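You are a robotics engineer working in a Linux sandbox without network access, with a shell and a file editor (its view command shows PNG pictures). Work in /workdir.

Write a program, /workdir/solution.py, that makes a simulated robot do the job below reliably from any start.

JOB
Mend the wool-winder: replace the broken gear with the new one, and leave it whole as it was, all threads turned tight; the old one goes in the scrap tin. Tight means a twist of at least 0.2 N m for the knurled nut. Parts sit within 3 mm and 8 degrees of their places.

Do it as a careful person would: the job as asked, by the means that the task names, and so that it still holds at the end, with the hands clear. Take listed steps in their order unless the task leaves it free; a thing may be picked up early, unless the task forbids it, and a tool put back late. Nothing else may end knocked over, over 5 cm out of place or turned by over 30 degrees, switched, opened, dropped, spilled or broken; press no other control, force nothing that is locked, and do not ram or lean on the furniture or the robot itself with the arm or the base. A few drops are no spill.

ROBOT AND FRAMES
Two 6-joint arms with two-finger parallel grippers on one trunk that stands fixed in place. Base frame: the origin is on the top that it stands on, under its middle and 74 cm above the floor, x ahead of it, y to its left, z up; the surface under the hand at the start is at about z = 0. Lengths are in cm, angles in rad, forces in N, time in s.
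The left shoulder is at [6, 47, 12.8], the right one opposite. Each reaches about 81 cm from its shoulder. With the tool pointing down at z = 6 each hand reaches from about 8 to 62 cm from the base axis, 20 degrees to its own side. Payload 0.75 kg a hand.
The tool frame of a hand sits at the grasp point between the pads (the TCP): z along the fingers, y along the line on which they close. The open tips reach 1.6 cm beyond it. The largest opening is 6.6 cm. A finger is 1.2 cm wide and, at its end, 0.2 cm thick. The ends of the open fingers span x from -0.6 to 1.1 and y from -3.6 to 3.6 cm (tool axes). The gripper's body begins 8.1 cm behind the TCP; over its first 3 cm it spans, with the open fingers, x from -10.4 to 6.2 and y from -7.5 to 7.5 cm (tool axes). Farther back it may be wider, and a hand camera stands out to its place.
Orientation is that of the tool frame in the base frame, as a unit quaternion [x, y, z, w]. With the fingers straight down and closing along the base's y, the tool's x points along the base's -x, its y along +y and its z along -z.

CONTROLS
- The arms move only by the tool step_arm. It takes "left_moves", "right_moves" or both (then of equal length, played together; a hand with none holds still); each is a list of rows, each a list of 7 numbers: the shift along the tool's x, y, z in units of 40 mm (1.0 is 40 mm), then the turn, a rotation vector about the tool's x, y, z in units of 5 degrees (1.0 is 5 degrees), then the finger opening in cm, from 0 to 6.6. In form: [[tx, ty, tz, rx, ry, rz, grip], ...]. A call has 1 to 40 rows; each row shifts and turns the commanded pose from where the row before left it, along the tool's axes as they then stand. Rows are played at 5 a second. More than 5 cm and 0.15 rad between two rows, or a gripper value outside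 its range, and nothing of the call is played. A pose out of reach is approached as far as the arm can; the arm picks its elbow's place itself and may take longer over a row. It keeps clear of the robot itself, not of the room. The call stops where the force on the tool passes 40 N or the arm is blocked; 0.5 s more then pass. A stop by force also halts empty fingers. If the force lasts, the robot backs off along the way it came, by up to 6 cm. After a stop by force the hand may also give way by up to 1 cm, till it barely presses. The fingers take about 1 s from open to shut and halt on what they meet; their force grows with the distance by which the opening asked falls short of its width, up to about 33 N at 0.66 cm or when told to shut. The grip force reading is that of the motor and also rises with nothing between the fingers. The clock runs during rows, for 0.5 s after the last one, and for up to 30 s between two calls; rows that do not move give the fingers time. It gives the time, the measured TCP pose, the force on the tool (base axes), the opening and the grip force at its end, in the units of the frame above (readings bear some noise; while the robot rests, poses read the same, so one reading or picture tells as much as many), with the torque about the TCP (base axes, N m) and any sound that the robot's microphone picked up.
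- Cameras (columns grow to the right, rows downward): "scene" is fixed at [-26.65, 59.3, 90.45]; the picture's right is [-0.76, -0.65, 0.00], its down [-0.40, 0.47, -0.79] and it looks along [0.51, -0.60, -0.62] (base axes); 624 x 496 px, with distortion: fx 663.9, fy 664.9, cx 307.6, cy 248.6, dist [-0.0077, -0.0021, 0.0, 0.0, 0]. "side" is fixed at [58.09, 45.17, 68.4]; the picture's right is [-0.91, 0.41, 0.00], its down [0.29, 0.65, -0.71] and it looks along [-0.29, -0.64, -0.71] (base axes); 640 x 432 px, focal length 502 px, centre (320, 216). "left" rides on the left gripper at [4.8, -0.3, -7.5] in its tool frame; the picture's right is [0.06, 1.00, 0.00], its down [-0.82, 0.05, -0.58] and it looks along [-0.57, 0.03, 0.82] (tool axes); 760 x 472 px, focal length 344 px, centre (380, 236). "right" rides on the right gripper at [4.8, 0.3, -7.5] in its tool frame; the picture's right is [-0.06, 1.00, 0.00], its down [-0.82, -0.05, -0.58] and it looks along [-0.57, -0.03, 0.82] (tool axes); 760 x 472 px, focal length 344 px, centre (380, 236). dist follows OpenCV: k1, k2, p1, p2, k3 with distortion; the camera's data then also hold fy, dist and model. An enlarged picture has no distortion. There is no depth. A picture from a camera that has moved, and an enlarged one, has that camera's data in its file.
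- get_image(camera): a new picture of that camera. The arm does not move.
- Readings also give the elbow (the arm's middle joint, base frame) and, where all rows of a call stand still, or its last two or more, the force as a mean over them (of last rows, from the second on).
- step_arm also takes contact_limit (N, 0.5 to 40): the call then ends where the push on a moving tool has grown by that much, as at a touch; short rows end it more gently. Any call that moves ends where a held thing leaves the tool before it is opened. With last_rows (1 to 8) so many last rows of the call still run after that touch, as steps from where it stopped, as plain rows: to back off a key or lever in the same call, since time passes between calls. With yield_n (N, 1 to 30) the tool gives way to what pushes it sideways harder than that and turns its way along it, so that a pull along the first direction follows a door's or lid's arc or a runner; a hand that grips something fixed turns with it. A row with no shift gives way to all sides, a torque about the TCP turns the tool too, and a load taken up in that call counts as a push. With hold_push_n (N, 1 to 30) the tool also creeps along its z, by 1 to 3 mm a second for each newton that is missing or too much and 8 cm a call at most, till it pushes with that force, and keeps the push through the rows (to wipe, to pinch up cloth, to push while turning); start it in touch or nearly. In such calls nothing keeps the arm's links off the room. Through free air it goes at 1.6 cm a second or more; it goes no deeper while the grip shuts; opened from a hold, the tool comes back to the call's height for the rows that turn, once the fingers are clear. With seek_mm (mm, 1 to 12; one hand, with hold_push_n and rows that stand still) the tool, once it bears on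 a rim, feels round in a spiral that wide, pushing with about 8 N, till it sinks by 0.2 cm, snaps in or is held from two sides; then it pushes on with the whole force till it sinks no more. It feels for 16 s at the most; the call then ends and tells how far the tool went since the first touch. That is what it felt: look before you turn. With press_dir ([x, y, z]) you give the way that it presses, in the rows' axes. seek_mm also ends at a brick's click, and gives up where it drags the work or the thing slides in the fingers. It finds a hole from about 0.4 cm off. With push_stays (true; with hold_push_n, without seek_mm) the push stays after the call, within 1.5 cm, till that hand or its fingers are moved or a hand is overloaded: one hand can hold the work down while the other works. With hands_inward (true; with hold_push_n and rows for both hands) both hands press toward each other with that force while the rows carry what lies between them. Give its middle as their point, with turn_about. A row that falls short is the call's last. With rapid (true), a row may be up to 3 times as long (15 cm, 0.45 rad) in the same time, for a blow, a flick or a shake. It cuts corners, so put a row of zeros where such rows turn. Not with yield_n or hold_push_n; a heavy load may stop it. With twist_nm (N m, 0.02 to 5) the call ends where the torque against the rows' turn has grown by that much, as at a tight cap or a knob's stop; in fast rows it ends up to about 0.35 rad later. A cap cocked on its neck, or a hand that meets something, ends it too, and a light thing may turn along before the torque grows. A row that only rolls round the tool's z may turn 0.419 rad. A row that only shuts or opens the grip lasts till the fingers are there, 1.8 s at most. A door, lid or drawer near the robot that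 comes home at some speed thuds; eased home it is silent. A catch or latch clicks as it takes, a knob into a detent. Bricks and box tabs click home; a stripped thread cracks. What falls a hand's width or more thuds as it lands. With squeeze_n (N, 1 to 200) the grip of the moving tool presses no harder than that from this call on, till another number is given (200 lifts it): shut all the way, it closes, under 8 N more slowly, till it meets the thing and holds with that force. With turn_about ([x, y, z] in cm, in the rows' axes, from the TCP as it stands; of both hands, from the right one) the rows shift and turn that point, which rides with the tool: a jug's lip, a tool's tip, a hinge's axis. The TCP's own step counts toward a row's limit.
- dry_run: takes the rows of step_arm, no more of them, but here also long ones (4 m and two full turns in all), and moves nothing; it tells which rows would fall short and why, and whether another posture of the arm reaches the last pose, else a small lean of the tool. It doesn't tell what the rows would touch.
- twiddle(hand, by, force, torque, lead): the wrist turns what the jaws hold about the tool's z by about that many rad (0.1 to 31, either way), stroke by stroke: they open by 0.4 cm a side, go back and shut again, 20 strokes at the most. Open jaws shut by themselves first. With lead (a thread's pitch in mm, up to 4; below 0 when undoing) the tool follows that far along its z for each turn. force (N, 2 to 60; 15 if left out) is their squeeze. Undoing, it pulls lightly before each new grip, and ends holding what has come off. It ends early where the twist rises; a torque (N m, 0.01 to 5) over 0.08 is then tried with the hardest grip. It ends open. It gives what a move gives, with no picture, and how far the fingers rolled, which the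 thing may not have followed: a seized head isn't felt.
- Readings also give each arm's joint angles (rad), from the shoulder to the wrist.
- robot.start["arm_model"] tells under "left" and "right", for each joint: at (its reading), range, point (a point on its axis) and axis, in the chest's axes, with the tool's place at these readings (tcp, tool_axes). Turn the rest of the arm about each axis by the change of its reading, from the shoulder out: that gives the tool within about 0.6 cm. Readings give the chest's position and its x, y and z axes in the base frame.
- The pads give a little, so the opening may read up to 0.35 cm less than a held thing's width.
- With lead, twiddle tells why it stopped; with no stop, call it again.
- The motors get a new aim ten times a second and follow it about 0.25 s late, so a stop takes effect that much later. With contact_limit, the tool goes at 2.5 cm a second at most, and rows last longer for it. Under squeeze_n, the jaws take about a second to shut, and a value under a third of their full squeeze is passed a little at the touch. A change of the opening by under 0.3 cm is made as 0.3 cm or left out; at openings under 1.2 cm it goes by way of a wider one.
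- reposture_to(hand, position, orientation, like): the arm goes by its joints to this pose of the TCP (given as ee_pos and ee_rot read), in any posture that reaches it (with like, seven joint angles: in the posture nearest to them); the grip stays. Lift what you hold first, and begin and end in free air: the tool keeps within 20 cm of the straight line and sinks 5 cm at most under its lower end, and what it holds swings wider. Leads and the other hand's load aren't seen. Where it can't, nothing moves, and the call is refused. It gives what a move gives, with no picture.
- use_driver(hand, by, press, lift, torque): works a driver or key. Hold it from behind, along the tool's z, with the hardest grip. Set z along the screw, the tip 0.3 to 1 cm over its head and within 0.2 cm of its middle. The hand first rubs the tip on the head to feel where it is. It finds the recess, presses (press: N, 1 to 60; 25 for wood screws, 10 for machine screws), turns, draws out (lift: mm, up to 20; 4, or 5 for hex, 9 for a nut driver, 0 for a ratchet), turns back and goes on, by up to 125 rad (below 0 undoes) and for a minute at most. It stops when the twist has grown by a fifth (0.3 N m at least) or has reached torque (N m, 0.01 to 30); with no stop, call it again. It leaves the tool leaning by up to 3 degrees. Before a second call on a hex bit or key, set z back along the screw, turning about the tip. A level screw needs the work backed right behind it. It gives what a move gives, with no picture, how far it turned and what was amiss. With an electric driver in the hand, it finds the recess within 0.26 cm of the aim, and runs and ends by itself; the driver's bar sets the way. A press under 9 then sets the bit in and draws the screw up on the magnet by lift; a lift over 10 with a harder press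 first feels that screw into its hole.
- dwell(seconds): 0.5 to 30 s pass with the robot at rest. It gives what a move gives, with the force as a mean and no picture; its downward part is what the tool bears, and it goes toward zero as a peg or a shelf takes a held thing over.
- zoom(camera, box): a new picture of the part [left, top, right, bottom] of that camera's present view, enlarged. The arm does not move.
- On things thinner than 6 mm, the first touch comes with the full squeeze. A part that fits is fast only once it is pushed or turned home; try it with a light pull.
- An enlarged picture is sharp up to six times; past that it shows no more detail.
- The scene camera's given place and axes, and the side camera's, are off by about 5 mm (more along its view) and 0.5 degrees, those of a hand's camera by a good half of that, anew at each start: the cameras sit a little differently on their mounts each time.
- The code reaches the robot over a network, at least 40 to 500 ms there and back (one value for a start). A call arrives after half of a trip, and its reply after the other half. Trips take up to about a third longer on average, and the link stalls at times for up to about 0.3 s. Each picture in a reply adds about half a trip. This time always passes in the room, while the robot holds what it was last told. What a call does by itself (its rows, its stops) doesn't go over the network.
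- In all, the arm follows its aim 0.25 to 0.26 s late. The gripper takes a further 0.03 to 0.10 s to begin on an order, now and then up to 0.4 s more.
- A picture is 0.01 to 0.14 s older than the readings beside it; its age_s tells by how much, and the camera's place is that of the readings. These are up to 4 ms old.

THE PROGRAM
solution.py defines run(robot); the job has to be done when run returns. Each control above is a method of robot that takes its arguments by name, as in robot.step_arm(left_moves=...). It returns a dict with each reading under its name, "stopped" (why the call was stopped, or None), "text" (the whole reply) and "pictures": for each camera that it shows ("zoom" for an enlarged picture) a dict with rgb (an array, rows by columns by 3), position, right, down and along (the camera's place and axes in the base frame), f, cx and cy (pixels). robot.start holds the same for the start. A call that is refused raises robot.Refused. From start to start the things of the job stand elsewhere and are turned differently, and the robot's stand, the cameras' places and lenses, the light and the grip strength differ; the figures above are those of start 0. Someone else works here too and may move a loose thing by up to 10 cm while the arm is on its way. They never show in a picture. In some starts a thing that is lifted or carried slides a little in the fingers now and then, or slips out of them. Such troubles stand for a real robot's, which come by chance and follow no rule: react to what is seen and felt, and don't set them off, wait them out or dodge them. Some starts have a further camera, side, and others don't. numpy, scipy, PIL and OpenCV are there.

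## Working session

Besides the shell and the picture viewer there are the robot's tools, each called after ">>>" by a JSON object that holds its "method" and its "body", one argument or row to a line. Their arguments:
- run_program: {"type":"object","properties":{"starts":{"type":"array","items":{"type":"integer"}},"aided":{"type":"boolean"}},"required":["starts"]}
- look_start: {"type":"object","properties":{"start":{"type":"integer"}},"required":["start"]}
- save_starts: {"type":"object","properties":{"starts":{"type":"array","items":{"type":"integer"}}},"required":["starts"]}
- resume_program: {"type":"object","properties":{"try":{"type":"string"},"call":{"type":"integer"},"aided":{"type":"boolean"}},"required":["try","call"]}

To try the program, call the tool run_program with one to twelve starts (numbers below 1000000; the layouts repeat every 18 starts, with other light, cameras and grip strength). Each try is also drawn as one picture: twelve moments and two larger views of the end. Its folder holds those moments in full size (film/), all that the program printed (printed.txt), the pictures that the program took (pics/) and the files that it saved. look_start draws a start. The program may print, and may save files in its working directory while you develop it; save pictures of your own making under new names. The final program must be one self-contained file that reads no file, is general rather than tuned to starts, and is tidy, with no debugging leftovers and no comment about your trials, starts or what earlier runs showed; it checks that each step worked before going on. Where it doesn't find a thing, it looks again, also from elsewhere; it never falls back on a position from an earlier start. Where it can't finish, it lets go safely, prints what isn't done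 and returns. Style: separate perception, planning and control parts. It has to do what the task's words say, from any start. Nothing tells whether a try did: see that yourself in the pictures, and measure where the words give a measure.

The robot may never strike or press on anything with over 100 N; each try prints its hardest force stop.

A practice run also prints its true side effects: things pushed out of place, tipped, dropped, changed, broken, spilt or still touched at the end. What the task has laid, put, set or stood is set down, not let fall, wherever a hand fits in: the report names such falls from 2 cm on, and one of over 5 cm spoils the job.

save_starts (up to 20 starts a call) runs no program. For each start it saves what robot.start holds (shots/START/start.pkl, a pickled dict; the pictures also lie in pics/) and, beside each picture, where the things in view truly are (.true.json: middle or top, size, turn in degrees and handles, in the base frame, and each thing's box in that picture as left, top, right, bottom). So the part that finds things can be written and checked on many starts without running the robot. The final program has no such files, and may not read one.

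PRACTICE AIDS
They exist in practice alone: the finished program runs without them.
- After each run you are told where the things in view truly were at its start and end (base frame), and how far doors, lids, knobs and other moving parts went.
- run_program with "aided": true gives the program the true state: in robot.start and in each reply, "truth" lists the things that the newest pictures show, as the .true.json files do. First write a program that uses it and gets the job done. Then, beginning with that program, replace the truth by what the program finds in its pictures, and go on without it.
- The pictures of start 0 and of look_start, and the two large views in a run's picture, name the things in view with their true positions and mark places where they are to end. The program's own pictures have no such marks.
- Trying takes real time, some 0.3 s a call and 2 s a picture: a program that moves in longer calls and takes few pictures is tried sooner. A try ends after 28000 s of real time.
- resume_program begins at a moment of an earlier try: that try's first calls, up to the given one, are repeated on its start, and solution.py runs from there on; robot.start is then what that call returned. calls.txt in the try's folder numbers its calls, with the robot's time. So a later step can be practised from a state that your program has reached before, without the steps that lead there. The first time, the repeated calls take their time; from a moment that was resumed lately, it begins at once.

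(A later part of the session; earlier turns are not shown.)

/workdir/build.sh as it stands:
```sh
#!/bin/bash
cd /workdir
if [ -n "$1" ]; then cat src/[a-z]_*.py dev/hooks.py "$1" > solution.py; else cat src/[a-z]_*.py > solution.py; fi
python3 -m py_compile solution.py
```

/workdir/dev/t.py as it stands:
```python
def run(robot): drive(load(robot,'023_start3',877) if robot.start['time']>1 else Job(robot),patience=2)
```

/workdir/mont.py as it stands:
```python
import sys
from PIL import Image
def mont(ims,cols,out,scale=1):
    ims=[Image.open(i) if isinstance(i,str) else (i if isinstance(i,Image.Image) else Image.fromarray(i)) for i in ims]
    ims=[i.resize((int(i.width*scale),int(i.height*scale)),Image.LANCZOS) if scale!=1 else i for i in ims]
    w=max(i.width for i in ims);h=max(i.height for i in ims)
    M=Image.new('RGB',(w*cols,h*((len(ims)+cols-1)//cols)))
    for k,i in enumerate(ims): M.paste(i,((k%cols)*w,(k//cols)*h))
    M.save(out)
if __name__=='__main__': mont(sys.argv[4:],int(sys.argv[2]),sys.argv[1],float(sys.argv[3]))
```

```bash
cd /workdir && cat dev/hooks.py lg.sh dbg.py; nproc
```

```text
import pickle as _pk, time as _t, traceback as _tb
np.set_printoptions(precision=2,suppress=True,linewidth=220)
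CALLS=[0]; _LOG=open('log.txt','w'); VIEWS=[]; JOB=[None]
def log(*a): print('#%d'%CALLS[0],*a,file=_LOG,flush=True)
_call=Link.call
def _logged(self,name,**kw):
    CALLS[0]+=1; r=_call(self,name,**kw)
    extra=[l for l in r['text'].split('\n') if not any(l.startswith(k) for k in ('time:','left_','right_','chest ','left joints','right joints','taken','stops so far')) and l!=r['stopped']]
    if name not in('get_image','zoom') and (extra or r['stopped']): log('   !!',name,{k:v for k,v in kw.items() if 'moves' not in k},'|',r['stopped'],'|',' / '.join(extra))
    return r
Link.call=_logged
TRUE={'cone':'winding cone','guide':'yarn guide','turntable':'push-on turntable','crank':'push-on crank',"crank's nut":'knurled nut',"guide's nut":'knurled nut','bridge':'bridge plate','broken gear':'broken gear','new gear':'new gear'}
def truth(link,name=None):
    T=[t for t in link.readings.get('truth',[]) if 'centre' in t]
    return T if name is None else [t for t in T if t['name']==name]
_REF={}
def true_base(link):
    T={t['name']:t for t in truth(link)}
    if 'winder base' in T:
        b=T['winder base']; c=np.array(b['centre']); k=(c[0],c[1],b['yaw'])
        if _REF.get('k')!=k:
            yaw=np.radians(b['yaw'])
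            if 'large gear' in T and 'small gear' in T:
                d=np.array(T['small gear']['centre'])-T['large gear']['centre']; yaw+=np.clip(wrap(np.arctan2(d[1],d[0])-yaw),-.006,.006)
            _REF.update(k=k,W=flat(c[0],c[1],0,yaw))
        _REF['tilt']=b['tilt']
    return _REF.get('W')
def versus(link,bench,part):
    W=true_base(link); T=truth(link,TRUE.get(getattr(part,'name',''),'scrap tin' if part is bench.tin else '-'))
    if W is None or not T: return ''
    M=bench.base.pose@W.inv(); mid=part.pose(part.middle); t=min(T,key=lambda t:np.linalg.norm(M(t['centre'])-mid))
    return 'est-true %s true_in_W %s yaw %.0f/%.0f tilt %.0f/%s'%(bench.base.pose.R.T@(mid-M(t['centre'])),W.inv()(t['centre']),np.degrees(wrap(part.pose.yaw-bench.base.pose.yaw)),np.degrees(wrap(np.radians(t['yaw'])-W.yaw)),np.degrees(part.pose.lean),t['tilt'])
_FITS=[]
_fo=fit_outline
def fit_outline(*a,**k):
    f=_fo(*a,**k); _FITS.append(f); return f
def _q():
    s=' '.join('%.2f/%d'%(f.share,f.count) for f in _FITS[:7]); _FITS.clear(); return '['+s+']'
def _wrap(cls,name,after=None,before=None):
    f=getattr(cls,name)
    def g(self,*a,**k):
        if before: before(self,*a,**k)
        n=CALLS[0]
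        try: r=f(self,*a,**k)
        except Trouble as t:
            if not getattr(t,'told',0): t.told=1; log('   TROUBLE in',name,t,_q())
            raise
        if after: after(self,r,n,*a,**k)
        return r
    setattr(cls,name,g)
def _moved(b):
    k=tuple(b.base.pose.p); r=_REF.get('b')!=k; _REF['b']=k; return r
def _pp(P): return (P.p,P.R)
def _keep(self,v,n,arm):
    b=self.bench; VIEWS.append(dict(n=CALLS[0],side=arm.side,gap=arm.gap,v=[v],load=arm.load and arm.load.name,first_hold=arm.first_hold and _pp(arm.first_hold),before=_pp(v.tool),mount=_pp(arm.mount),truth=truth(self.link),given=list(self.link.readings['pictures'][arm.side]['position'])))
    if len(VIEWS)>1: _close(VIEWS[-2])
    _snap(b)
def _snap(b):
    if VIEWS and 'v' in VIEWS[-1]:
        d=VIEWS[-1]; v=d['v'][0]; d.update(camera=_pp(v.camera),tool=_pp(v.tool),parts={k:(_pp(p.pose),p.place) for k,p in b.parts.items()},fixed={k:_pp(getattr(b,k).pose) for k in('base','board','rails','leaflet','holder','tin')})
def _close(d): d.pop('v',None)
_al=Arm.look
def _look(self):
    v=_al(self); _FITS.clear(); _keep(JOB[0].eyes,v,0,self); return v
Arm.look=_look
_wrap(Eyes,'measure_load',lambda s,r,n,arm,v:(_snap(s.bench),log('   load',_q(),'hold',arm.hold.p,'d',arm.hold.p-arm.first_hold.p,'gap',arm.gap)))
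_wrap(Eyes,'fix',lambda s,r,n,arm,v:(_snap(s.bench),log('   fix',arm.side[0],_q(),arm.misreading.rest[:3],np.degrees(arm.misreading.rest[3:]),np.degrees(arm.misreading.offsets[:6]).round(1),versus(s.link,s.bench,arm.load) if arm.load else '','base %s %.1f'%(s.bench.base.pose.p[:2],np.degrees(s.bench.base.pose.yaw)) if _moved(s.bench) else '','BASE TILT %s'%_REF['tilt'] if true_base(s.link) and _REF.get('tilt') else '')))
_wrap(Eyes,'locate',lambda s,r,n,v,t,**k:(_snap(s.bench),log('   locate',getattr(t,'name','tin' if t is s.bench.tin else 'holder'),r,_q(),t.pose.p,versus(s.link,s.bench,t))))
_wrap(Eyes,'locate_on_seat',lambda s,r,n,v,t:(_snap(s.bench),log('   on_seat',t.name,r,_q(),'h %.2f'%s.bench.height(t),versus(s.link,s.bench,t))))
_wrap(Eyes,'read_mesh',lambda s,r,n,v:log('   mesh %.1f |%.2f|'%(np.degrees(s.bench.mesh()),abs(s.bench.mesh_votes)),[(t['name'][0],t['yaw']) for t in truth(s.link) if t['name'] in('large gear','small gear','winder base')]))
_wrap(Eyes,'survey',lambda s,r,n:log('survey',s.bench.base.pose.p,np.degrees(s.bench.base.pose.yaw),'gear',s.bench.parts['new gear'].pose.p))
_wrap(Arm,'calibrate_mount',lambda s,r,n:log('mount',s.side,r,_q(),s.mount.p-s.nominal_mount.p))
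_wrap(Arm,'settle',lambda s,r,n,goal,*a,**k:CALLS[0]>n and log('   settle',CALLS[0]-n,s.miss(goal)[:3],'%.1fdeg'%np.degrees(np.linalg.norm(s.miss(goal)[3:]))))
_Z={}
_wrap(Arm,'slide',lambda s,r,n,d,*a,**k:log('   slide',s.side[0],'%.2f'%d,r,CALLS[0]-n,'moved',s.pose(s.focus)-_Z['p'],'push %.0f'%s.push,'F',s.force,'gap',s.gap),lambda s,*a,**k:_Z.update(p=s.pose(s.focus)))
_wrap(Arm,'nudge',lambda s,r,n,*a,**k:abs(k.get('push',0))>4 and log('      push',s.side[0],k['push'],s.pose(s.focus)-_Z['q'],s.force),lambda s,*a,**k:_Z.update(q=s.pose(s.focus)))
_wrap(Arm,'wiggle',lambda s,r,n,*a:log('   wiggle',a,s.pose(s.focus)-_Z['p'],s.force),lambda s,*a,**k:_Z.update(p=s.pose(s.focus)))
_wrap(Arm,'roll_to',lambda s,r,n,*a,**k:log('   roll %.2f'%s.chain.posture(s.read())[2],r,'lag %.3f'%(s.chain.posture(s.read())[2]-s.roll),'twist %.2f'%s.twist,s.force,s.gap,s.reading('grasp_force')))
_wrap(Arm,'set_grip',lambda s,r,n,g,**k:log('   grip',g,s.gap,s.reading('grasp_force'),s.force))
_wrap(Arm,'travel',lambda s,r,n,route:log('   travel',s.side[0],route[-1].p,'top %.1f'%max(p.p[2] for p in route),'miss',s.pose.p-route[-1].p,'t',s.link.readings['time']))
_wrap(Hands,'take',None,lambda s,p,m:log(' take',p.name,'from',p.place,m.arm.side,'pitch %.0f'%np.degrees(np.arccos(np.clip(-m.grasp.R[2,2],-1,1))),'->',m.target.place,m.target.pose.p))
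_wrap(Hands,'put',None,lambda s,a,t:log(' put',a.load.name,t.place))
for _n in('hunt','loosen','tighten','pull_off','release','line_up','reach_for','insert','grip','lift_nut'):
    _wrap(Hands,_n,None,(lambda nm:lambda s,*a,**k:log('  '+nm))(_n) if _n in('hunt','loosen','tighten','pull_off','release') else None)
class _P(_pk.Pickler):
    def persistent_id(self,o):
        if isinstance(o,type) and globals().get(o.__name__) is o and o.__module__==Pose.__module__: return o.__name__
        if isinstance(o,Link): return '@link'
def save(job,tag=''):
    _P(open('state_%d.pkl'%CALLS[0],'wb')).dump(job); log('== checkpoint',tag,'time',job.hands.link.readings['time'],'cpu %.0f'%_t.process_time()); dump()
def load(robot,run,n):
    link=Link(robot)
    class U(_pk.Unpickler):
        def persistent_load(self,k): return link if k=='@link' else globals()[k]
    CALLS[0]=n; job=U(open('/workdir/runs/%s/state_%d.pkl'%(run,n),'rb')).load(); JOB[0]=job
    new=make_parts(); link.arms=list(job.arms)
    for a in job.arms: a.__dict__.setdefault('push',0.); a.__dict__.setdefault('strain',np.zeros(6))
    for a in job.arms:
        if 'error' in a.__dict__: a.misreading=Misreading(a.chain); a.misreading.learn(a.fixed_at,a.__dict__.pop('error'),True)
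    for k,p in job.bench.parts.items():
        keep={a:p.__dict__[a] for a in('pose','place','fast') if a in p.__dict__}; p.__dict__.update(new[k].__dict__); p.fast=p.fast and keep['place']=='seat'; p.__dict__.update(keep)
    for k,solids in (('base',base_solids()),('tin',tin_solids()),('holder',HOLDER)):
        b=getattr(job.bench,k); b.__dict__.update(Body(solids,b.pose).__dict__)
    return job
def dump(): _pk.dump([{k:x for k,x in d.items() if k!='v'} for d in VIEWS],open('views.pkl','wb'))
def drive(job,count=99,patience=3):
    JOB[0]=job; seen=[0]; _rec=Job.recover
    def rec(self,*a,**k):
        seen[0]+=1; log('RECOVER',a,k)
        if seen[0]>patience: raise KeyboardInterrupt
        return _rec(self,*a,**k)
    Job.recover=rec
    try:
        if CALLS[0]==0: job.insist(job.get_ready); save(job,'ready')
        while job.steps and count:
            step=job.steps[0]; log('STEP',step); job.do_next_step(); save(job,str(step)); count-=1
        if not job.steps: job.finish(); print('finished')
    except BaseException as e:
        log(_tb.format_exc()); print('ended at',job.steps[:1],repr(e))
    finally: dump(); print('calls',CALLS[0],'recoveries',seen[0])
#!/bin/bash
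# lg.sh run from to : compact log
awk -v a=$2 -v b=$3 '{n=substr($1,2)+0} $1 ~ /^#/ && n>=a && n<=b' /workdir/runs/$1*/log.txt | sed -E 's/(fix . \[[^]]*\]) \[[^]]*\] \[[^]]*\] \[[^]]*\]/\1/; s/ +/ /g; s/\[ /[/g; s/the commanded pose is now the measured one//' | cut -c1-${4:-170}
import glob,pickle,sys,json,time
import numpy as np, cv2
for _f in sorted(glob.glob('/workdir/src/[a-y]_*.py')): exec(compile(open(_f).read(),_f,'exec'))
from mont import mont
import os
if os.path.exists('/workdir/v/a.png'): os.remove('/workdir/v/a.png')
np.set_printoptions(precision=2,suppress=True,linewidth=160)
def overlay(view,bodies,scale=2,box=None,spacing=0.15,gamma=1.0,at=None,half=120):
    im=(255*(view.rgb/255)**gamma).astype('uint8')
    im=cv2.resize(im,None,fx=scale,fy=scale,interpolation=cv2.INTER_CUBIC)
    for k,b in enumerate(bodies):
        if not any(s.edges and s.colour for s in b.solids): continue
        P=outline(view.camera.p,[b],[x for x in bodies if x is not b],spacing)[0]; px=view.pixels(P); px=px[view.sees(px)]
        for u in (px+.5)*scale-.5:
            cv2.circle(im,(int(round(u[0])),int(round(u[1]))),1 if scale>1.4 else 0,[(255,0,255),(0,255,255),(0,0,255),(255,0,0)][k%4],-1)
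    if at is not None:
        c=np.clip(view.pixels(np.array(at,float)),half,(view.width-half,view.height-half)); box=[c[0]-half,c[1]-half,c[0]+half,c[1]+half]
    if box: im=im[int(box[1]*scale):int(box[3]*scale),int(box[0]*scale):int(box[2]*scale)]
    return im
def truth_pose(T):
    T={t['name']:t for t in T if 'centre' in t}
    a,b=np.array(T['large gear']['centre']),np.array(T['yarn guide']['centre'])
    c=T['winder base']['centre']
    return flat(c[0],c[1],0,np.arctan2(*(b-a)[1::-1]))
def old_views(run):
    D=pickle.load(open(glob.glob(f'/workdir/runs/{run}*/log.pkl')[0],'rb')); out=[]
    for d in D['views']:
        v=View(d['pic']); v.n=d['n']; v.side=d['side']; v.gap=d['gap']; v.mount=Pose(*d['mount']); v.camera=Pose(*d['camera']); v.read=Pose(*d['read']); v.note=d.get('note')
        hide_fingers(v,v.camera@v.mount.inv(),v.gap); out.append(v)
    return out
def shot(s): return pickle.load(open(f'/workdir/shots/{s}/start.pkl','rb'))
def shot_truth(s):
    T=[]
    for c in ('scene','side','left','right'):
        try: T+=json.load(open(f'/workdir/shots/{s}/pics/000_{c}.true.json'))['things']
        except FileNotFoundError: pass
    return T
def shot_layout(s):
    T=shot_truth(s); D={t['name']:t for t in T if 'centre' in t}
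    tin=[t for t in T if t['name']=='scrap tin'][0]; tin=flat(*tin.get('centre',tin.get('top'))[:2],0,np.radians(tin['yaw']))
    b=D.get('winder board'); B=flat(*b['centre'][:2],0,np.radians(b['yaw'])) if b else tin@flat(22.5,-.5,0)
    return truth_pose(T),B,tin,D

from PIL import Image
class Run:
    """views of a new-style run: R=Run('018_start12'); v,b=R.view(n)"""
    def __init__(s,run):
        s.dir=glob.glob(f'/workdir/runs/{run}*')[0]; s.D={d['n']:d for d in pickle.load(open(s.dir+'/views.pkl','rb'))}; s.pics=[]
        for f in sorted(glob.glob(s.dir+'/pics/*_left.json')+glob.glob(s.dir+'/pics/*_right.json'),key=lambda f:int(f.split('/')[-1].split('_')[0])):
            if 'true' not in f: s.pics.append((f,json.load(open(f))))
        k=0
        for n,d in s.D.items():
            for j in range(k,len(s.pics)):
                if (np.abs(np.array(s.pics[j][1]['position'])-d['given']).max()<.011 if 'given' in d else j>=4): d['file']=s.pics[j]; k=j+1; break
    def view(s,n):
        n=max(k for k in s.D if k<=n); d=s.D[n]; f,j=d['file']; v=View(dict(j,rgb=np.array(Image.open(f[:-5]+'.png').convert('RGB'))))
        v.n=n; v.d=d; v.camera=Pose(*d['camera']); v.tool=Pose(*d['tool']); v.gap=d['gap']; hide_fingers(v,v.tool,v.gap); b=Bench(); v.screens=[]
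        for k,p in d['fixed'].items(): getattr(b,k).pose=Pose(*p)
        for k,(p,place) in d['parts'].items(): b.parts[k].pose=Pose(*p); b.parts[k].place=place
        v.load=b.parts.get(d['load']); return v,b
    def draw(s,n,scale=1,**k):
        v,b=s.view(n); im=overlay(v,b.things()+([v.load] if v.load else []),scale,**k).copy(); cv2.putText(im,str(v.n),(5,22),0,.7,(255,255,0),2); return im
2
```

```bash
cd /workdir && echo "def run(robot): drive(Job(robot),patience=6)" > dev/t.py && ./build.sh dev/t.py
```

```text
(no output)
```

>>> {"method": "run_program", "body": {
  "starts": [0,5,10,13],
  "aided": true
}}

```text
start 0: the program ran to its end; ended at 1736 s after 1212 calls; force stops 0; side effects: none; picture: runs/026_start0/film.png
truly, at the start (base frame, cm): winder base middle [34.2, -11.8, 3.5], turned -91.0 degrees; large gear middle [34.3, -4.7, 5.3], turned -91.0 degrees; small gear middle [34.1, -15.0, 5.3], turned -91.0 degrees; new gear middle [31.7, -32.5, 1.5], turned -31.0 degrees; bridge plate middle [34.2, -11.9, 4.6], turned -91.0 degrees; yarn guide middle [34.0, -24.1, 7.3], turned -91.0 degrees; winding cone middle [34.1, -15.0, 11.2], turned -91.0 degrees; knurled nut middle [34.3, 0.2, 5.6], turned -91.0 degrees; knurled nut middle [34.1, -19.9, 5.6], turned -91.0 degrees; push-on crank middle [34.3, -2.7, 8.5], turned -91.0 degrees; push-on turntable middle [34.1, -15.0, 8.7], turned -91.0 degrees; broken gear middle [34.3, -10.7, 3.3], turned -80.0 degrees; scrap tin top [42.6, 14.0, 1.3], turned -87.0 degrees; scrap tin middle [42.6, 14.0, 2.3], turned -87.0 degrees; winder board middle [43.3, -8.5, 1.7], turned -87.0 degrees; winder leaflet middle [59.1, -7.7, 14.2], turned -87.0 degrees
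truly, at the end (base frame, cm): winder base middle [33.9, -11.7, 3.5], turned -91.0 degrees; large gear middle [34.0, -4.7, 5.3], turned -91.0 degrees; small gear middle [33.9, -14.9, 5.3], turned -99.0 degrees; new gear middle [34.0, -10.7, 3.3], turned -30.0 degrees; bridge plate middle [33.8, -11.9, 4.6], turned -91.0 degrees; yarn guide middle [33.7, -24.1, 7.3], turned -95.0 degrees; winding cone middle [33.9, -14.9, 11.2], turned -65.0 degrees; knurled nut middle [34.1, 0.3, 5.6], turned -96.0 degrees; knurled nut middle [33.8, -19.8, 5.6], turned -85.0 degrees; push-on crank middle [34.0, -2.7, 8.5], turned -90.0 degrees; push-on turntable middle [33.9, -14.9, 8.7], turned 89.0 degrees; broken gear middle [43.0, 13.7, 1.9], turned -109.0 degrees; scrap tin top [42.6, 14.0, 1.3], turned -87.0 degrees; small t-shirt middle [31.1, 43.9, 3.2], its own corners (two of the hem, then the upper outer ends) [[23.2, 43.5, 0.1], [30.4, 44.3, 0.1], [36.0, 34.1, 0.1], [25.6, 51.6, 0.1]], the middle of its top edge [39.5, 41.7, 0.5], 20% lying open; salon towel middle [29.1, -62.4, 3.1], its own corners [[24.0, -51.5, 0.3], [31.6, -63.4, 0.3], [25.6, -72.9, 0.3], [33.1, -54.4, 1.2]], 18% lying open; scrap tin middle [42.6, 14.0, 2.3], turned -87.0 degrees
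Trouble: something is in the way of the broken gear.
Trouble: stopped in row 7 (left hand): the held thing left the tool; the commanded pose is now the measured one.
Trouble: the turntable is not to be seen on its seat.
Trouble: stopped in row 8 (right hand): the held thing left the tool; the commanded pose is now the measured one.
finished
calls 1212 recoveries 4

start 5: the program ran to its end; ended at 1537 s after 1513 calls; force stops 0; side effects: none; picture: runs/026_start5/film.png
truly, at the start (base frame, cm): winder base middle [34.0, -12.8, 3.5], turned -74.0 degrees; large gear middle [32.0, -6.0, 5.3], turned -74.0 degrees; small gear middle [34.9, -15.9, 5.3], turned -74.0 degrees; new gear middle [19.9, -17.4, 1.3], turned 121.0 degrees; bridge plate middle [34.1, -12.9, 4.6], turned -74.0 degrees; yarn guide middle [37.5, -24.6, 7.3], turned -74.0 degrees; winding cone middle [34.9, -15.9, 11.2], turned -74.0 degrees; knurled nut middle [30.6, -1.3, 5.6], turned -74.0 degrees; knurled nut middle [36.3, -20.6, 5.6], turned -74.0 degrees; push-on crank middle [31.5, -4.1, 8.5], turned -74.0 degrees; push-on turntable middle [34.9, -15.9, 8.7], turned -74.0 degrees; broken gear middle [33.8, -11.8, 3.3], turned -62.0 degrees; scrap tin top [47.3, 12.5, 1.3], turned -90.0 degrees; scrap tin middle [47.3, 12.5, 2.3], turned -90.0 degrees; winder board middle [46.8, -10.0, 1.7], turned -90.0 degrees; salon towel middle [29.1, -62.4, 3.1], its own corners [[24.0, -51.5, 0.3], [31.6, -63.4, 0.3], [25.6, -72.9, 0.3], [33.1, -54.4, 1.2]], 18% lying open
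truly, at the end (base frame, cm): winder base middle [33.7, -13.0, 3.5], turned -74.0 degrees; large gear middle [31.8, -6.1, 5.3], turned -77.0 degrees; small gear middle [34.6, -16.0, 5.3], turned -82.0 degrees; new gear middle [33.5, -11.9, 3.3], turned 168.0 degrees; bridge plate middle [33.8, -13.1, 4.6], turned -73.0 degrees; yarn guide middle [37.2, -24.8, 7.3], turned -74.0 degrees; winding cone middle [34.7, -16.0, 11.2], turned -75.0 degrees; knurled nut middle [30.3, -1.4, 5.6], turned -49.0 degrees; knurled nut middle [36.0, -20.7, 5.6], turned -81.0 degrees; push-on crank middle [31.2, -4.2, 8.5], turned -75.0 degrees; push-on turntable middle [34.6, -16.0, 8.7], turned 105.0 degrees; broken gear middle [47.4, 12.3, 1.9], turned -68.0 degrees; scrap tin top [47.3, 12.5, 1.3], turned -90.0 degrees; small t-shirt middle [31.1, 43.9, 3.2], its own corners (two of the hem, then the upper outer ends) [[23.2, 43.5, 0.1], [30.4, 44.3, 0.1], [36.0, 34.1, 0.1], [25.6, 51.6, 0.1]], the middle of its top edge [39.5, 41.7, 0.5], 20% lying open; salon towel middle [29.1, -62.4, 3.1], its own corners [[24.0, -51.5, 0.3], [31.6, -63.4, 0.3], [25.6, -72.9, 0.3], [33.1, -54.4, 1.2]], 18% lying open; folded t-shirt middle [59.9, 50.5, 3.7], turned -89.0 degrees
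Trouble: stopped in row 7 (left hand): the held thing left the tool; the commanded pose is now the measured one.
Trouble: the new gear does not go in.
Trouble: the new gear does not go in.
finished
calls 1513 recoveries 3

start 10: the program ran to its end; ended at 588 s after 469 calls; force stops 0; side effects: none; picture: runs/026_start10/film.png
truly, at the start (base frame, cm): winder base middle [30.3, -0.5, 3.5], turned -95.0 degrees; large gear middle [30.9, 6.6, 5.3], turned -95.0 degrees; small gear middle [30.0, -3.6, 5.3], turned -95.0 degrees; new gear middle [33.2, -25.3, 1.5], turned 43.0 degrees; bridge plate middle [30.3, -0.6, 4.6], turned -95.0 degrees; yarn guide middle [29.2, -12.7, 7.3], turned -95.0 degrees; winding cone middle [30.0, -3.6, 11.2], turned -95.0 degrees; knurled nut middle [31.4, 11.5, 5.6], turned -95.0 degrees; knurled nut middle [29.6, -8.5, 5.6], turned -95.0 degrees; push-on crank middle [31.1, 8.6, 8.5], turned -95.0 degrees; push-on turntable middle [30.0, -3.6, 8.7], turned -95.0 degrees; broken gear middle [30.5, 0.6, 3.3], turned -84.0 degrees; scrap tin top [47.3, 7.5, 1.3], turned -90.0 degrees; scrap tin middle [47.3, 7.5, 2.3], turned -90.0 degrees; winder board middle [46.8, -15.0, 1.7], turned -90.0 degrees; small t-shirt middle [31.1, 38.9, 3.2], its own corners (two of the hem, then the upper outer ends) [[23.2, 38.5, 0.1], [30.4, 39.3, 0.1], [36.0, 29.1, 0.1], [25.6, 46.6, 0.1]], the middle of its top edge [39.5, 36.7, 0.5], 20% lying open
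truly, at the end (base frame, cm): winder base middle [30.3, -0.4, 3.5], turned -95.0 degrees; large gear middle [30.8, 6.6, 5.3], turned -94.0 degrees; small gear middle [30.0, -3.6, 5.3], turned -92.0 degrees; new gear middle [33.2, -25.3, 1.5], turned 43.0 degrees; bridge plate middle [39.2, -40.9, 1.3], turned 165.0 degrees; yarn guide middle [47.8, -34.9, 5.6], turned -165.0 degrees; winding cone middle [42.2, -28.8, 4.4], turned -135.0 degrees; knurled nut middle [23.8, 17.1, 1.6], turned -56.0 degrees; knurled nut middle [25.5, -20.6, 1.6], turned -116.0 degrees; push-on crank middle [42.8, 16.8, 2.7], turned -180.0 degrees; push-on turntable middle [40.5, -14.7, 2.9], turned 45.0 degrees; broken gear middle [30.4, 0.6, 3.3], turned -84.0 degrees; scrap tin top [47.3, 7.5, 1.3], turned -90.0 degrees; scrap tin middle [47.3, 7.5, 2.3], turned -90.0 degrees; winder board middle [46.8, -15.0, 1.7], turned -90.0 degrees; salon towel middle [29.1, -67.4, 3.1], its own corners [[23.9, -56.5, 0.3], [31.6, -68.4, 0.3], [25.6, -77.9, 0.3], [33.1, -59.4, 1.2]], 18% lying open
Trouble: the broken gear is not to be seen on its seat.
Trouble: the broken gear is not to be seen on its seat.
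Trouble: the broken gear is not to be seen on its seat.
Trouble: the broken gear is not to be seen on its seat.
Trouble: the broken gear is not to be seen on its seat.
Trouble: the broken gear is not to be seen on its seat.
Trouble: the broken gear is not to be seen on its seat.
ended at [('broken gear', 'tin')] Trouble('too many attempts have failed')
calls 469 recoveries 6

start 13: the program ran to its end; ended at 1527 s after 1089 calls; force stops 0; side effects: none; picture: runs/026_start13/film.png
truly, at the start (base frame, cm): winder base middle [29.4, -1.2, 3.5], turned -79.0 degrees; large gear middle [28.1, 5.7, 5.3], turned -79.0 degrees; small gear middle [30.0, -4.4, 5.3], turned -79.0 degrees; new gear middle [38.2, -22.1, 1.5], turned 1.0 degrees; bridge plate middle [29.4, -1.3, 4.6], turned -79.0 degrees; yarn guide middle [31.7, -13.3, 7.3], turned -79.0 degrees; winding cone middle [30.0, -4.4, 11.2], turned -79.0 degrees; knurled nut middle [27.2, 10.6, 5.6], turned -79.0 degrees; knurled nut middle [30.9, -9.2, 5.6], turned -79.0 degrees; push-on crank middle [27.7, 7.7, 8.5], turned -79.0 degrees; push-on turntable middle [30.0, -4.4, 8.7], turned -79.0 degrees; broken gear middle [29.3, -0.2, 3.3], turned -68.0 degrees; scrap tin top [44.7, 18.3, 1.3], turned -88.0 degrees; winder board middle [44.9, -4.2, 1.7], turned -88.0 degrees; scrap tin middle [44.7, 18.3, 2.3], turned -88.0 degrees; winder leaflet middle [60.8, -3.7, 14.2], turned -88.0 degrees
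truly, at the end (base frame, cm): winder base middle [29.2, -1.1, 3.5], turned -80.0 degrees; large gear middle [28.0, 5.9, 5.3], turned -83.0 degrees; small gear middle [29.7, -4.2, 5.3], turned -89.0 degrees; new gear middle [29.0, 0.0, 3.3], turned 26.0 degrees; bridge plate middle [29.2, -1.1, 4.6], turned -80.0 degrees; yarn guide middle [31.3, -13.2, 7.3], turned -74.0 degrees; winding cone middle [29.6, -4.2, 11.2], turned -78.0 degrees; knurled nut middle [27.1, 10.8, 5.6], turned -68.0 degrees; knurled nut middle [30.6, -9.0, 5.6], turned -123.0 degrees; push-on crank middle [27.7, 7.9, 8.5], turned -81.0 degrees; push-on turntable middle [29.7, -4.2, 8.7], turned 100.0 degrees; broken gear middle [45.0, 18.3, 1.9], turned -21.0 degrees; scrap tin top [44.8, 18.3, 1.3], turned -88.0 degrees; small t-shirt middle [31.1, 48.9, 3.2], its own corners (two of the hem, then the upper outer ends) [[23.2, 48.5, 0.1], [30.4, 49.3, 0.1], [36.0, 39.1, 0.1], [25.6, 56.6, 0.1]], the middle of its top edge [39.5, 46.7, 0.5], 20% lying open; salon towel middle [29.1, -57.4, 3.1], its own corners [[23.9, -46.5, 0.3], [31.6, -58.4, 0.3], [25.6, -67.9, 0.3], [33.1, -49.4, 1.2]], 18% lying open; scrap tin middle [44.8, 18.3, 2.3], turned -88.0 degrees
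Trouble: the new gear does not go in.
finished
calls 1089 recoveries 1
```

```bash
cd /workdir; ls runs | tail -4
```

```text
026_start0
026_start10
026_start13
026_start5
```

```bash
cd /workdir; for s in 0 5 10 13; do echo "== $s"; grep -E "checkpoint|TROUBLE|RECOVER" runs/026_start$s/log.txt | sed -E 's/ +/ /g; s/== checkpoint//' | cut -c1-150; done
```

```text
== 0
#12  ready time 29.0 cpu 7
#48  ('cone', 'board') time 75.8 cpu 8
#95  ('guide', 'holder') time 130.9 cpu 10
#145  ('turntable', 'board') time 204.5 cpu 16
#205  ('crank', 'board') time 296.5 cpu 22
#323  ("crank's nut", 'board') time 485.8 cpu 26
#407  ("guide's nut", 'board') time 628.9 cpu 29
#445  ('bridge', 'board') time 677.0 cpu 32
#518 TROUBLE in put something is in the way of the broken gear []
#518 RECOVER () {'set_down': False}
#546  ('broken gear', 'tin') time 801.6 cpu 34
#602  ('new gear', 'seat') time 871.8 cpu 38
#644  ('bridge', 'seat') time 920.6 cpu 39
#685  ("crank's nut", 'seat') time 972.2 cpu 40
#746  ("guide's nut", 'seat') time 1043.4 cpu 43
#816  ("crank's nut", 'tight') time 1181.4 cpu 45
#880  ("guide's nut", 'tight') time 1316.1 cpu 47
#942  ('guide', 'seat') time 1389.3 cpu 50
#962 TROUBLE in travel stopped in row 7 (left hand): the held thing left the tool; the commanded pose is now the measured one []
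#962 RECOVER () {'set_down': False}
#1088  ('crank', 'seat') time 1579.8 cpu 62
#1132 TROUBLE in release the turntable is not to be seen on its seat []
#1132 RECOVER () {'set_down': False}
#1134  ('turntable', 'seat') time 1639.5 cpu 63
#1152 TROUBLE in travel stopped in row 8 (right hand): the held thing left the tool; the commanded pose is now the measured one []
#1152 RECOVER () {'set_down': False}
#1211  ('cone', 'seat') time 1732.6 cpu 67
== 5
#12  ready time 25.0 cpu 7
#47  ('cone', 'board') time 59.2 cpu 8
#117  ('guide', 'holder') time 115.0 cpu 10
#174  ('turntable', 'board') time 181.4 cpu 17
#230  ('crank', 'board') time 256.9 cpu 25
#315 TROUBLE in travel stopped in row 7 (left hand): the held thing left the tool; the commanded pose is now the measured one []
#315 RECOVER () {'set_down': False}
#319  ("crank's nut", 'board') time 378.0 cpu 28
#417  ("guide's nut", 'board') time 505.4 cpu 31
#449  ('bridge', 'board') time 537.8 cpu 32
#518  ('broken gear', 'tin') time 605.5 cpu 34
#733 TROUBLE in insert the new gear does not go in []
#733 RECOVER () {'set_down': False}
#976 TROUBLE in insert the new gear does not go in []
#976 RECOVER () {'set_down': True}
#1059  ('new gear', 'seat') time 1037.5 cpu 57
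#1102  ('bridge', 'seat') time 1074.7 cpu 58
#1136  ("crank's nut", 'seat') time 1105.9 cpu 60
#1175  ("guide's nut", 'seat') time 1143.2 cpu 61
#1240  ("crank's nut", 'tight') time 1242.3 cpu 63
#1322  ("guide's nut", 'tight') time 1357.0 cpu 66
#1369  ('guide', 'seat') time 1398.7 cpu 68
#1409  ('crank', 'seat') time 1438.7 cpu 72
#1461  ('turntable', 'seat') time 1489.0 cpu 74
#1512  ('cone', 'seat') time 1533.7 cpu 76
== 10
#12  ready time 23.8 cpu 7
#48  ('cone', 'board') time 59.0 cpu 8
#91  ('guide', 'holder') time 97.8 cpu 10
#151  ('turntable', 'board') time 172.9 cpu 19
#209  ('crank', 'board') time 250.6 cpu 28
#301  ("crank's nut", 'board') time 382.0 cpu 31
#386  ("guide's nut", 'board') time 504.5 cpu 34
#419  ('bridge', 'board') time 540.5 cpu 37
#424 TROUBLE in line_up the broken gear is not to be seen on its seat []
#424 RECOVER () {'set_down': False}
#434 TROUBLE in line_up the broken gear is not to be seen on its seat []
#434 RECOVER () {'set_down': True}
#440 TROUBLE in line_up the broken gear is not to be seen on its seat []
#440 RECOVER () {'set_down': False}
#450 TROUBLE in reach_for the broken gear is not to be seen on its seat []
#450 RECOVER () {'set_down': True}
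#457 TROUBLE in line_up the broken gear is not to be seen on its seat []
#457 RECOVER () {'set_down': False}
#463 TROUBLE in line_up the broken gear is not to be seen on its seat []
#463 RECOVER () {'set_down': True}
#469 TROUBLE in line_up the broken gear is not to be seen on its seat []
== 13
#12  ready time 27.1 cpu 6
#45  ('cone', 'board') time 68.7 cpu 8
#92  ('guide', 'holder') time 121.4 cpu 9
#149  ('turntable', 'board') time 205.5 cpu 20
#204  ('crank', 'board') time 291.0 cpu 29
#293  ("crank's nut", 'board') time 434.7 cpu 32
#373  ("guide's nut", 'board') time 570.5 cpu 35
#416  ('bridge', 'board') time 624.3 cpu 38
#458  ('broken gear', 'tin') time 674.8 cpu 39
#591 TROUBLE in insert the new gear does not go in []
#591 RECOVER () {'set_down': False}
#603  ('new gear', 'seat') time 842.2 cpu 47
#658  ('bridge', 'seat') time 906.3 cpu 49
#703  ("crank's nut", 'seat') time 959.3 cpu 50
#737  ("guide's nut", 'seat') time 1000.4 cpu 51
#799  ("crank's nut", 'tight') time 1122.9 cpu 54
#876  ("guide's nut", 'tight') time 1262.3 cpu 56
#956  ('guide', 'seat') time 1355.0 cpu 60
#999  ('crank', 'seat') time 1411.9 cpu 64
#1037  ('turntable', 'seat') time 1461.9 cpu 65
#1088  ('cone', 'seat') time 1522.4 cpu 67
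```

View /workdir/runs/026_start0/film.png

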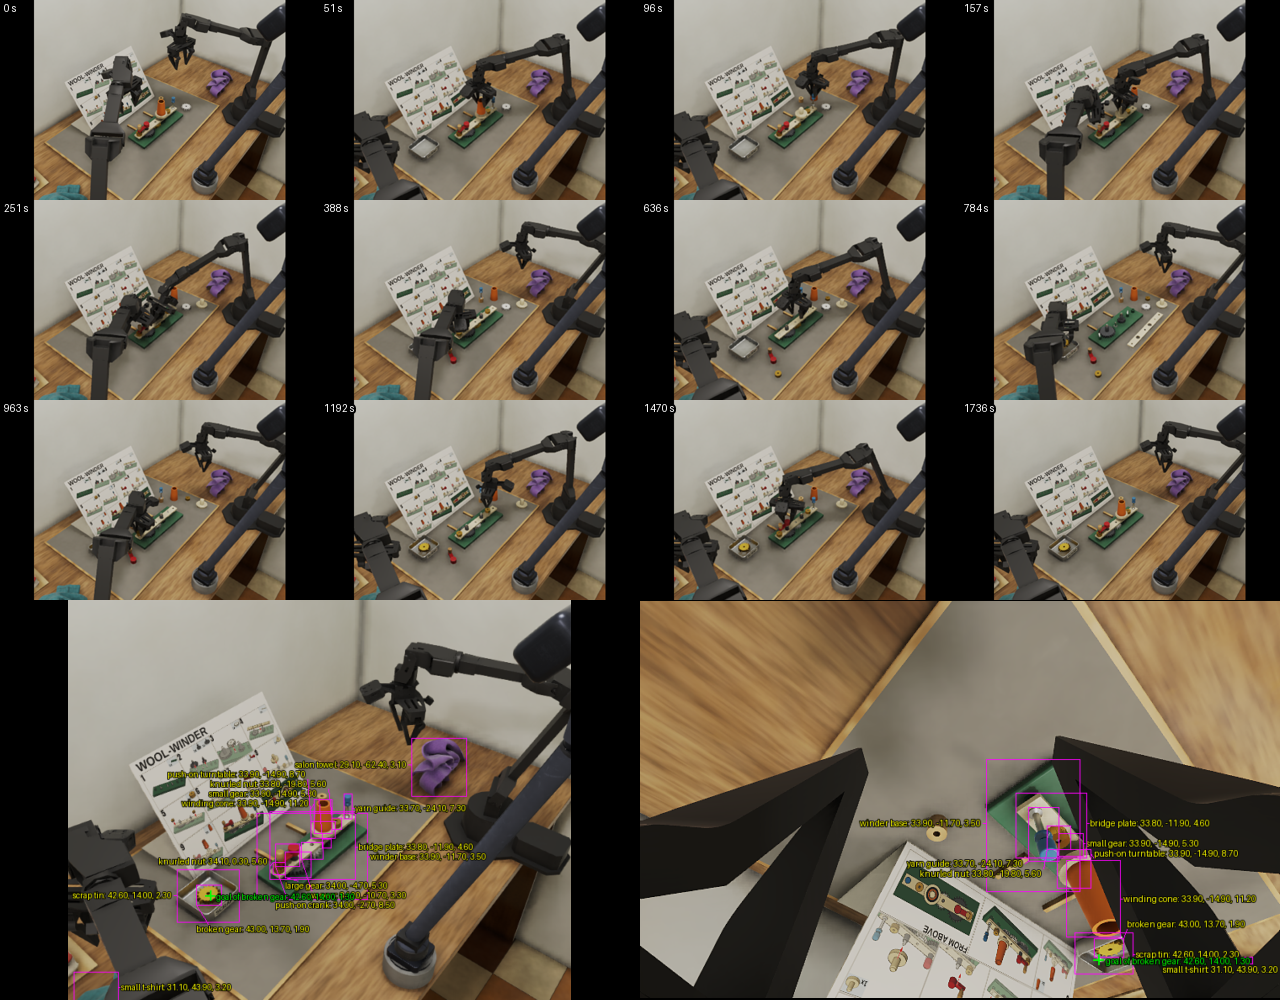

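```bash
cd /workdir && ./lg.sh 026_start0 943 1000 200 | head -90
```

```text
#943 travel r [30. -40. 23.] top 23.0 miss [0.48 0.12 0.05] t 1392.7
#944 travel l [28.31 10.93 6.23] top 23.5 miss [0.05 0.42 0.27] t 1396.1
#945 locate crank True [0.84/105] [28.15 11.25 0.9 ] est-true [-0.2 0.06 -0.02] true_in_W [-21.15 -4.14 2.7 ] yaw -117/-116 tilt 1/0
#949 settle 4 [0. -0.03 0.13] 0.7deg
#950 locate crank True [0.73/91 0.73/109 0.47/62 0.41/61 0.60/66 0.41/61 0.73/110] [28.17 11.24 0.85] est-true [-0.18 0.08 -0.06] true_in_W [-21.15 -4.14 2.7 ] yaw -117/-116 tilt 1/0
#953 slide l -2.26 True 3 moved [0.15 -0.09 -2.23] push 0 F [2.7 -5.2 2.4] gap 4.35
#954 locate crank True [0.60/72 0.59/87 0.40/60 0.41/62 0.51/60 0.53/59 0.42/60] [28.19 11.26 0.84] est-true [-0.2 0.1 -0.08] true_in_W [-21.15 -4.14 2.7 ] yaw -117/-116 tilt 1/0
#956 settle 2 [-0.04 -0.02 0.03] 0.8deg
#957 grip 0.0 2.48 32.9 [1. -1.8 1.4]
#960 slide l 1.61 True 3 moved [-0.14 0.18 1.62] push 0 F [-2. 4.3 -5.5] gap 2.48
#961 load [0.52/29 0.66/41 0.60/33 0.86/60] hold [-0.06 0.01 2.24] d [-0.17 0.01 0.33] gap 2.48
#961 put crank seat
#962 !! step_arm {} | stopped in row 7 (left hand): the held thing left the tool;  | 
#962 TROUBLE in travel stopped in row 7 (left hand): the held thing left the tool;  []
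#962 RECOVER () {'set_down': False}
#964 travel l [30.45 6.98 14.55] top 14.5 miss [-0.24 0.06 -0.82] t 1422.0
#964 hunt
#965 travel l [29.07 8.72 13. ] top 13.7 miss [-0.03 -0.02 -0.34] t 1423.8
#966 locate crank True [0.01/1 0.96/138 0.96/138 0.24/34 0.70/61 0.69/60] [28.16 9.75 0.85] est-true [-0.13 -0.02 -0.06] true_in_W [-20.76 -3.84 2.7 ] yaw -87/-86 tilt 0/0
#966 take crank from board right pitch 11 -> seat [34. -3.92 6.7 ]
#967 travel l [30. 40. 23.] top 23.0 miss [0.17 -0.12 0.36] t 1428.7
#968 travel r [28.25 9.81 6.31] top 23.1 miss [0.13 -0.08 0.13] t 1433.6
#969 locate crank True [0.79/89] [27.89 9.41 0.7 ] est-true [0.18 -0.29 -0.21] true_in_W [-20.76 -3.84 2.7 ] yaw -86/-86 tilt 0/0
#974 settle 5 [0.02 0.04 0.2 ] 0.2deg
#975 locate crank True [0.82/93] [27.86 9.4 0.62] est-true [0.19 -0.32 -0.29] true_in_W [-20.76 -3.84 2.7 ] yaw -86/-86 tilt 0/0
#978 slide r -2.23 True 3 moved [-0.05 -0.07 -2.39] push 0 F [3.5 12.7 1.1] gap 4.25
#979 locate crank True [0.78/82] [27.99 9.44 0.43] est-true [0.15 -0.19 -0.48] true_in_W [-20.76 -3.84 2.7 ] yaw -86/-86 tilt 0/0
#981 settle 2 [-0.02 0.08 -0.08] 0.9deg
#982 grip 0.0 2.45 33.0 [0.1 -2.9 0.1]
#984 slide r 1.57 True 2 moved [0.08 0.32 1.92] push 0 F [-5.3 -14.7 -3. ] gap 2.42
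#985 load [0.76/44 0.86/49 0.61/36 0.84/48 0.73/43 0.52/29 0.60/32] hold [0.45 -0.04 2.07] d [-0.06 -0.04 0.05] gap 2.42
#985 put crank seat
#986 travel r [33.94 -3.78 12.11] top 12.1 miss [0.22 0.2 -1.34] t 1456.1
#987 load [0.67/38 0.82/47 0.55/33 0.82/47 0.82/47 0.48/26 0.57/30] hold [0.45 -0.02 2.07] d [-0.06 -0.02 0.05] gap 2.42
#987 fix r [0.93/227 0.93/154 1.00/76] est-true [-0.08 0. -0.22] true_in_W [-9.2 0.29 10.7 ] yaw -0/1 tilt 2/5 
#993 settle 6 [0.05 -0.02 -0.34] 0.7deg
#994 load [0.61/35 0.84/48 0.57/34 0.84/48 0.84/48 0.42/23 0.61/33] hold [0.45 -0.03 2.07] d [-0.06 -0.03 0.05] gap 2.42
#994 fix r [0.93/222 0.91/148 0.99/76] est-true [-0.12 -0.01 -0.21] true_in_W [-9. -0.1 10.5] yaw 0/1 tilt 1/3 
#1000 settle 6 [0.06 0. 0.07] 1.1deg
```

```bash
cd /workdir && ./lg.sh 026_start0 1135 1200 200 | grep -v settle | head -70; echo; ./lg.sh 026_start5 305 320 200
```

```text
#1135 travel r [41.78 -33.65 11.21] top 19.1 miss [0.04 0.13 -0.18] t 1644.1
#1136 locate cone True [1.00/172] [41.91 -33.46 1.05] est-true [-0.42 0. 0.14] true_in_W [22.85 7.95 4.4 ] yaw -87/-87 tilt 0/0
#1139 locate cone True [1.00/172] [41.94 -33.51 1.05] est-true [-0.38 0.04 0.15] true_in_W [22.85 7.95 4.4 ] yaw -87/-87 tilt 0/0
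#1145 slide r -3.96 True 6 moved [-0.09 -0.07 -4.04] push 0 F [-5.3 -0.8 0.3] gap 5.35
#1146 locate cone True [1.00/172] [41.98 -33.5 1.04] est-true [-0.38 0.09 0.14] true_in_W [22.85 7.95 4.4 ] yaw -87/-87 tilt 0/0
#1148 grip 0.0 3.5 16.0 [0. -0.7 0.4]
#1150 slide r 1.60 True 2 moved [-0.09 0.07 1.55] push 0 F [-1.4 -1.2 -6.3] gap 3.5
#1151 load [1.00/124] hold [0.38 -0.02 5.14] d [0.13 -0.02 0.01] gap 3.5
#1151 put cone seat
#1152 !! step_arm {} | stopped in row 8 (right hand): the held thing left the tool;  | 
#1152 TROUBLE in travel stopped in row 8 (right hand): the held thing left the tool;  []
#1152 RECOVER () {'set_down': False}
#1154 travel r [39.45 -26.53 23.17] top 23.2 miss [0.01 0.02 -0.55] t 1666.9
#1154 hunt
#1155 travel r [37.89 -27.64 14.94] top 22.6 miss [0.14 0.15 -0.02] t 1668.8
#1156 locate cone True [0.06/10 1.00/206 0.23/47 0.15/29 0.10/20] [38.86 -28.35 1.02] est-true [-0.29 -0.05 0.12] true_in_W [17.61 4.94 4.4 ] yaw -62/-66 tilt 0/0
#1156 take cone from board right pitch 0 -> seat [33.99 -14.22 7.7 ]
#1157 travel r [39.17 -28.36 10.62] top 14.9 miss [0.14 0.13 1.27] t 1671.7
#1158 locate cone True [1.00/172] [38.96 -28.35 1.01] est-true [-0.3 0.05 0.1 ] true_in_W [17.61 4.94 4.4 ] yaw -62/-66 tilt 0/0
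#1160 locate cone True [1.00/172] [38.96 -28.35 0.99] est-true [-0.3 0.05 0.09] true_in_W [17.61 4.94 4.4 ] yaw -62/-66 tilt 0/0
#1163 locate cone True [1.00/172] [38.97 -28.36 1. ] est-true [-0.29 0.06 0.1 ] true_in_W [17.61 4.94 4.4 ] yaw -62/-66 tilt 0/0
#1168 slide r -3.90 True 5 moved [-0.04 -0.09 -3.99] push 0 F [-1.8 -1.6 2.3] gap 5.35
#1169 locate cone True [0.99/170] [39.03 -28.36 1. ] est-true [-0.3 0.12 0.09] true_in_W [17.61 4.94 4.4 ] yaw -62/-66 tilt 0/0
#1170 grip 0.0 3.52 13.1 [1.5 1.6 2.7]
#1172 slide r 1.64 True 2 moved [0.11 0.22 1.63] push 0 F [-2. -1.4 -6. ] gap 3.52
#1173 load [0.99/123] hold [0.36 -0.04 5.19] d [0.15 -0.04 -0.03] gap 3.52
#1173 put cone seat
#1174 travel r [33.99 -13.87 18.13] top 18.9 miss [-0. -0.13 0.73] t 1692.6
#1175 load [1.00/123] hold [0.35 -0.04 5.19] d [0.14 -0.04 -0.03] gap 3.52
#1175 fix r [0.88/185 0.81/169 0.68/144 0.90/171 0.71/15] est-true [-0.28 0.14 -0.07] true_in_W [3.5 -0.03 17.2 ] yaw 29/25 tilt 1/1 
#1178 load [1.00/124] hold [0.35 -0.03 5.19] d [0.14 -0.03 -0.03] gap 3.52
#1178 fix r [0.86/264 0.87/237 0.86/30] est-true [-0.25 0.1 0.01] true_in_W [3.4 -0.13 14.7 ] yaw 30/26 tilt 0/1 
#1185 load [1.00/124] hold [0.35 -0.04 5.19] d [0.14 -0.04 -0.03] gap 3.52
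#1185 fix r [0.87/300 0.87/264 0.84/36] est-true [-0.27 0.09 -0.02] true_in_W [3.51 -0.23 14.4 ] yaw 30/26 tilt 0/1 
#1192 load [0.99/123] hold [0.35 -0.03 5.19] d [0.14 -0.03 -0.03] gap 3.52
#1192 fix r [0.86/283 0.87/253 0.80/32] est-true [-0.28 0.12 -0.03] true_in_W [3.4 -0.13 14.4 ] yaw 30/26 tilt 0/1 
#1194 slide r -0.69 True 2 moved [-0.05 -0.12 -0.75] push 0 F [4.3 2.9 4.1] gap 3.52
#1195 load [0.99/123] hold [0.32 -0.03 5.19] d [0.11 -0.03 -0.03] gap 3.52
#1195 fix r [0.87/321 0.88/279 0.85/41] est-true [-0.38 0.12 -0.08] true_in_W [3.5 -0.13 13.6 ] yaw 30/26 tilt 0/1 

#305 fix l [0.93/780 0.90/483 0.98/296] 
#305 on_seat crank's nut True [0.84/64] h 0.51 est-true [0.01 0.02 -0.05] true_in_W [-12.02 -0.01 6.2 ] yaw -0/32 tilt 0/0
#307 settle 2 [0.07 -0.07 0.03] 0.4deg
#308 grip 0.0 2.45 33.0 [2.6 -3.6 0.4]
#310 slide l 0.50 True 2 moved [0.07 -0.06 0.59] push 2 F [-1.5 2. -1.9] gap 2.45
#311 fix l [0.95/693 0.91/393 1.00/301] 
#313 slide l 1.07 True 2 moved [0.04 -0.09 1.06] push 0 F [-4.1 8.8 -4.3] gap 2.45
#314 load [0.87/45 0.87/45 0.85/44 0.62/32 0.87/45 0.42/22 0.57/30] hold [0.08 -0. 1.77] d [0.09 -0. -0.05] gap 2.45
#314 put crank's nut board
#315 !! step_arm {} | stopped in row 7 (left hand): the held thing left the tool;  | 
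#315 TROUBLE in travel stopped in row 7 (left hand): the held thing left the tool;  []
#315 RECOVER () {'set_down': False}
#317 travel l [33.01 9.91 12.69] top 12.7 miss [-0.14 0.24 -0.68] t 377.0
#317 hunt
#318 travel l [32.21 11.17 13. ] top 13.0 miss [-0.09 -0.19 -0.38] t 378.0
#319 locate crank's nut True [0.00/0 0.96/85 0.15/13 0.28/25 0.20/18] [33.56 6.45 0.89] est-true [-0.17 -0.3 -0.07] true_in_W [-19.1 3.18 1.6 ] yaw 16/45 tilt 0/0
#319 == checkpoint ("crank's nut", 'board') time 378.0 cpu 28
#319 STEP ("guide's nut", 'board')
#319 take guide's nut from seat right pitch 0 -> board [43.86 -29.96 0.92]
#319 loosen
#320 travel l [30. 40. 23.] top 23.0 miss [0.23 -0.22 0.24] t 381.3
```

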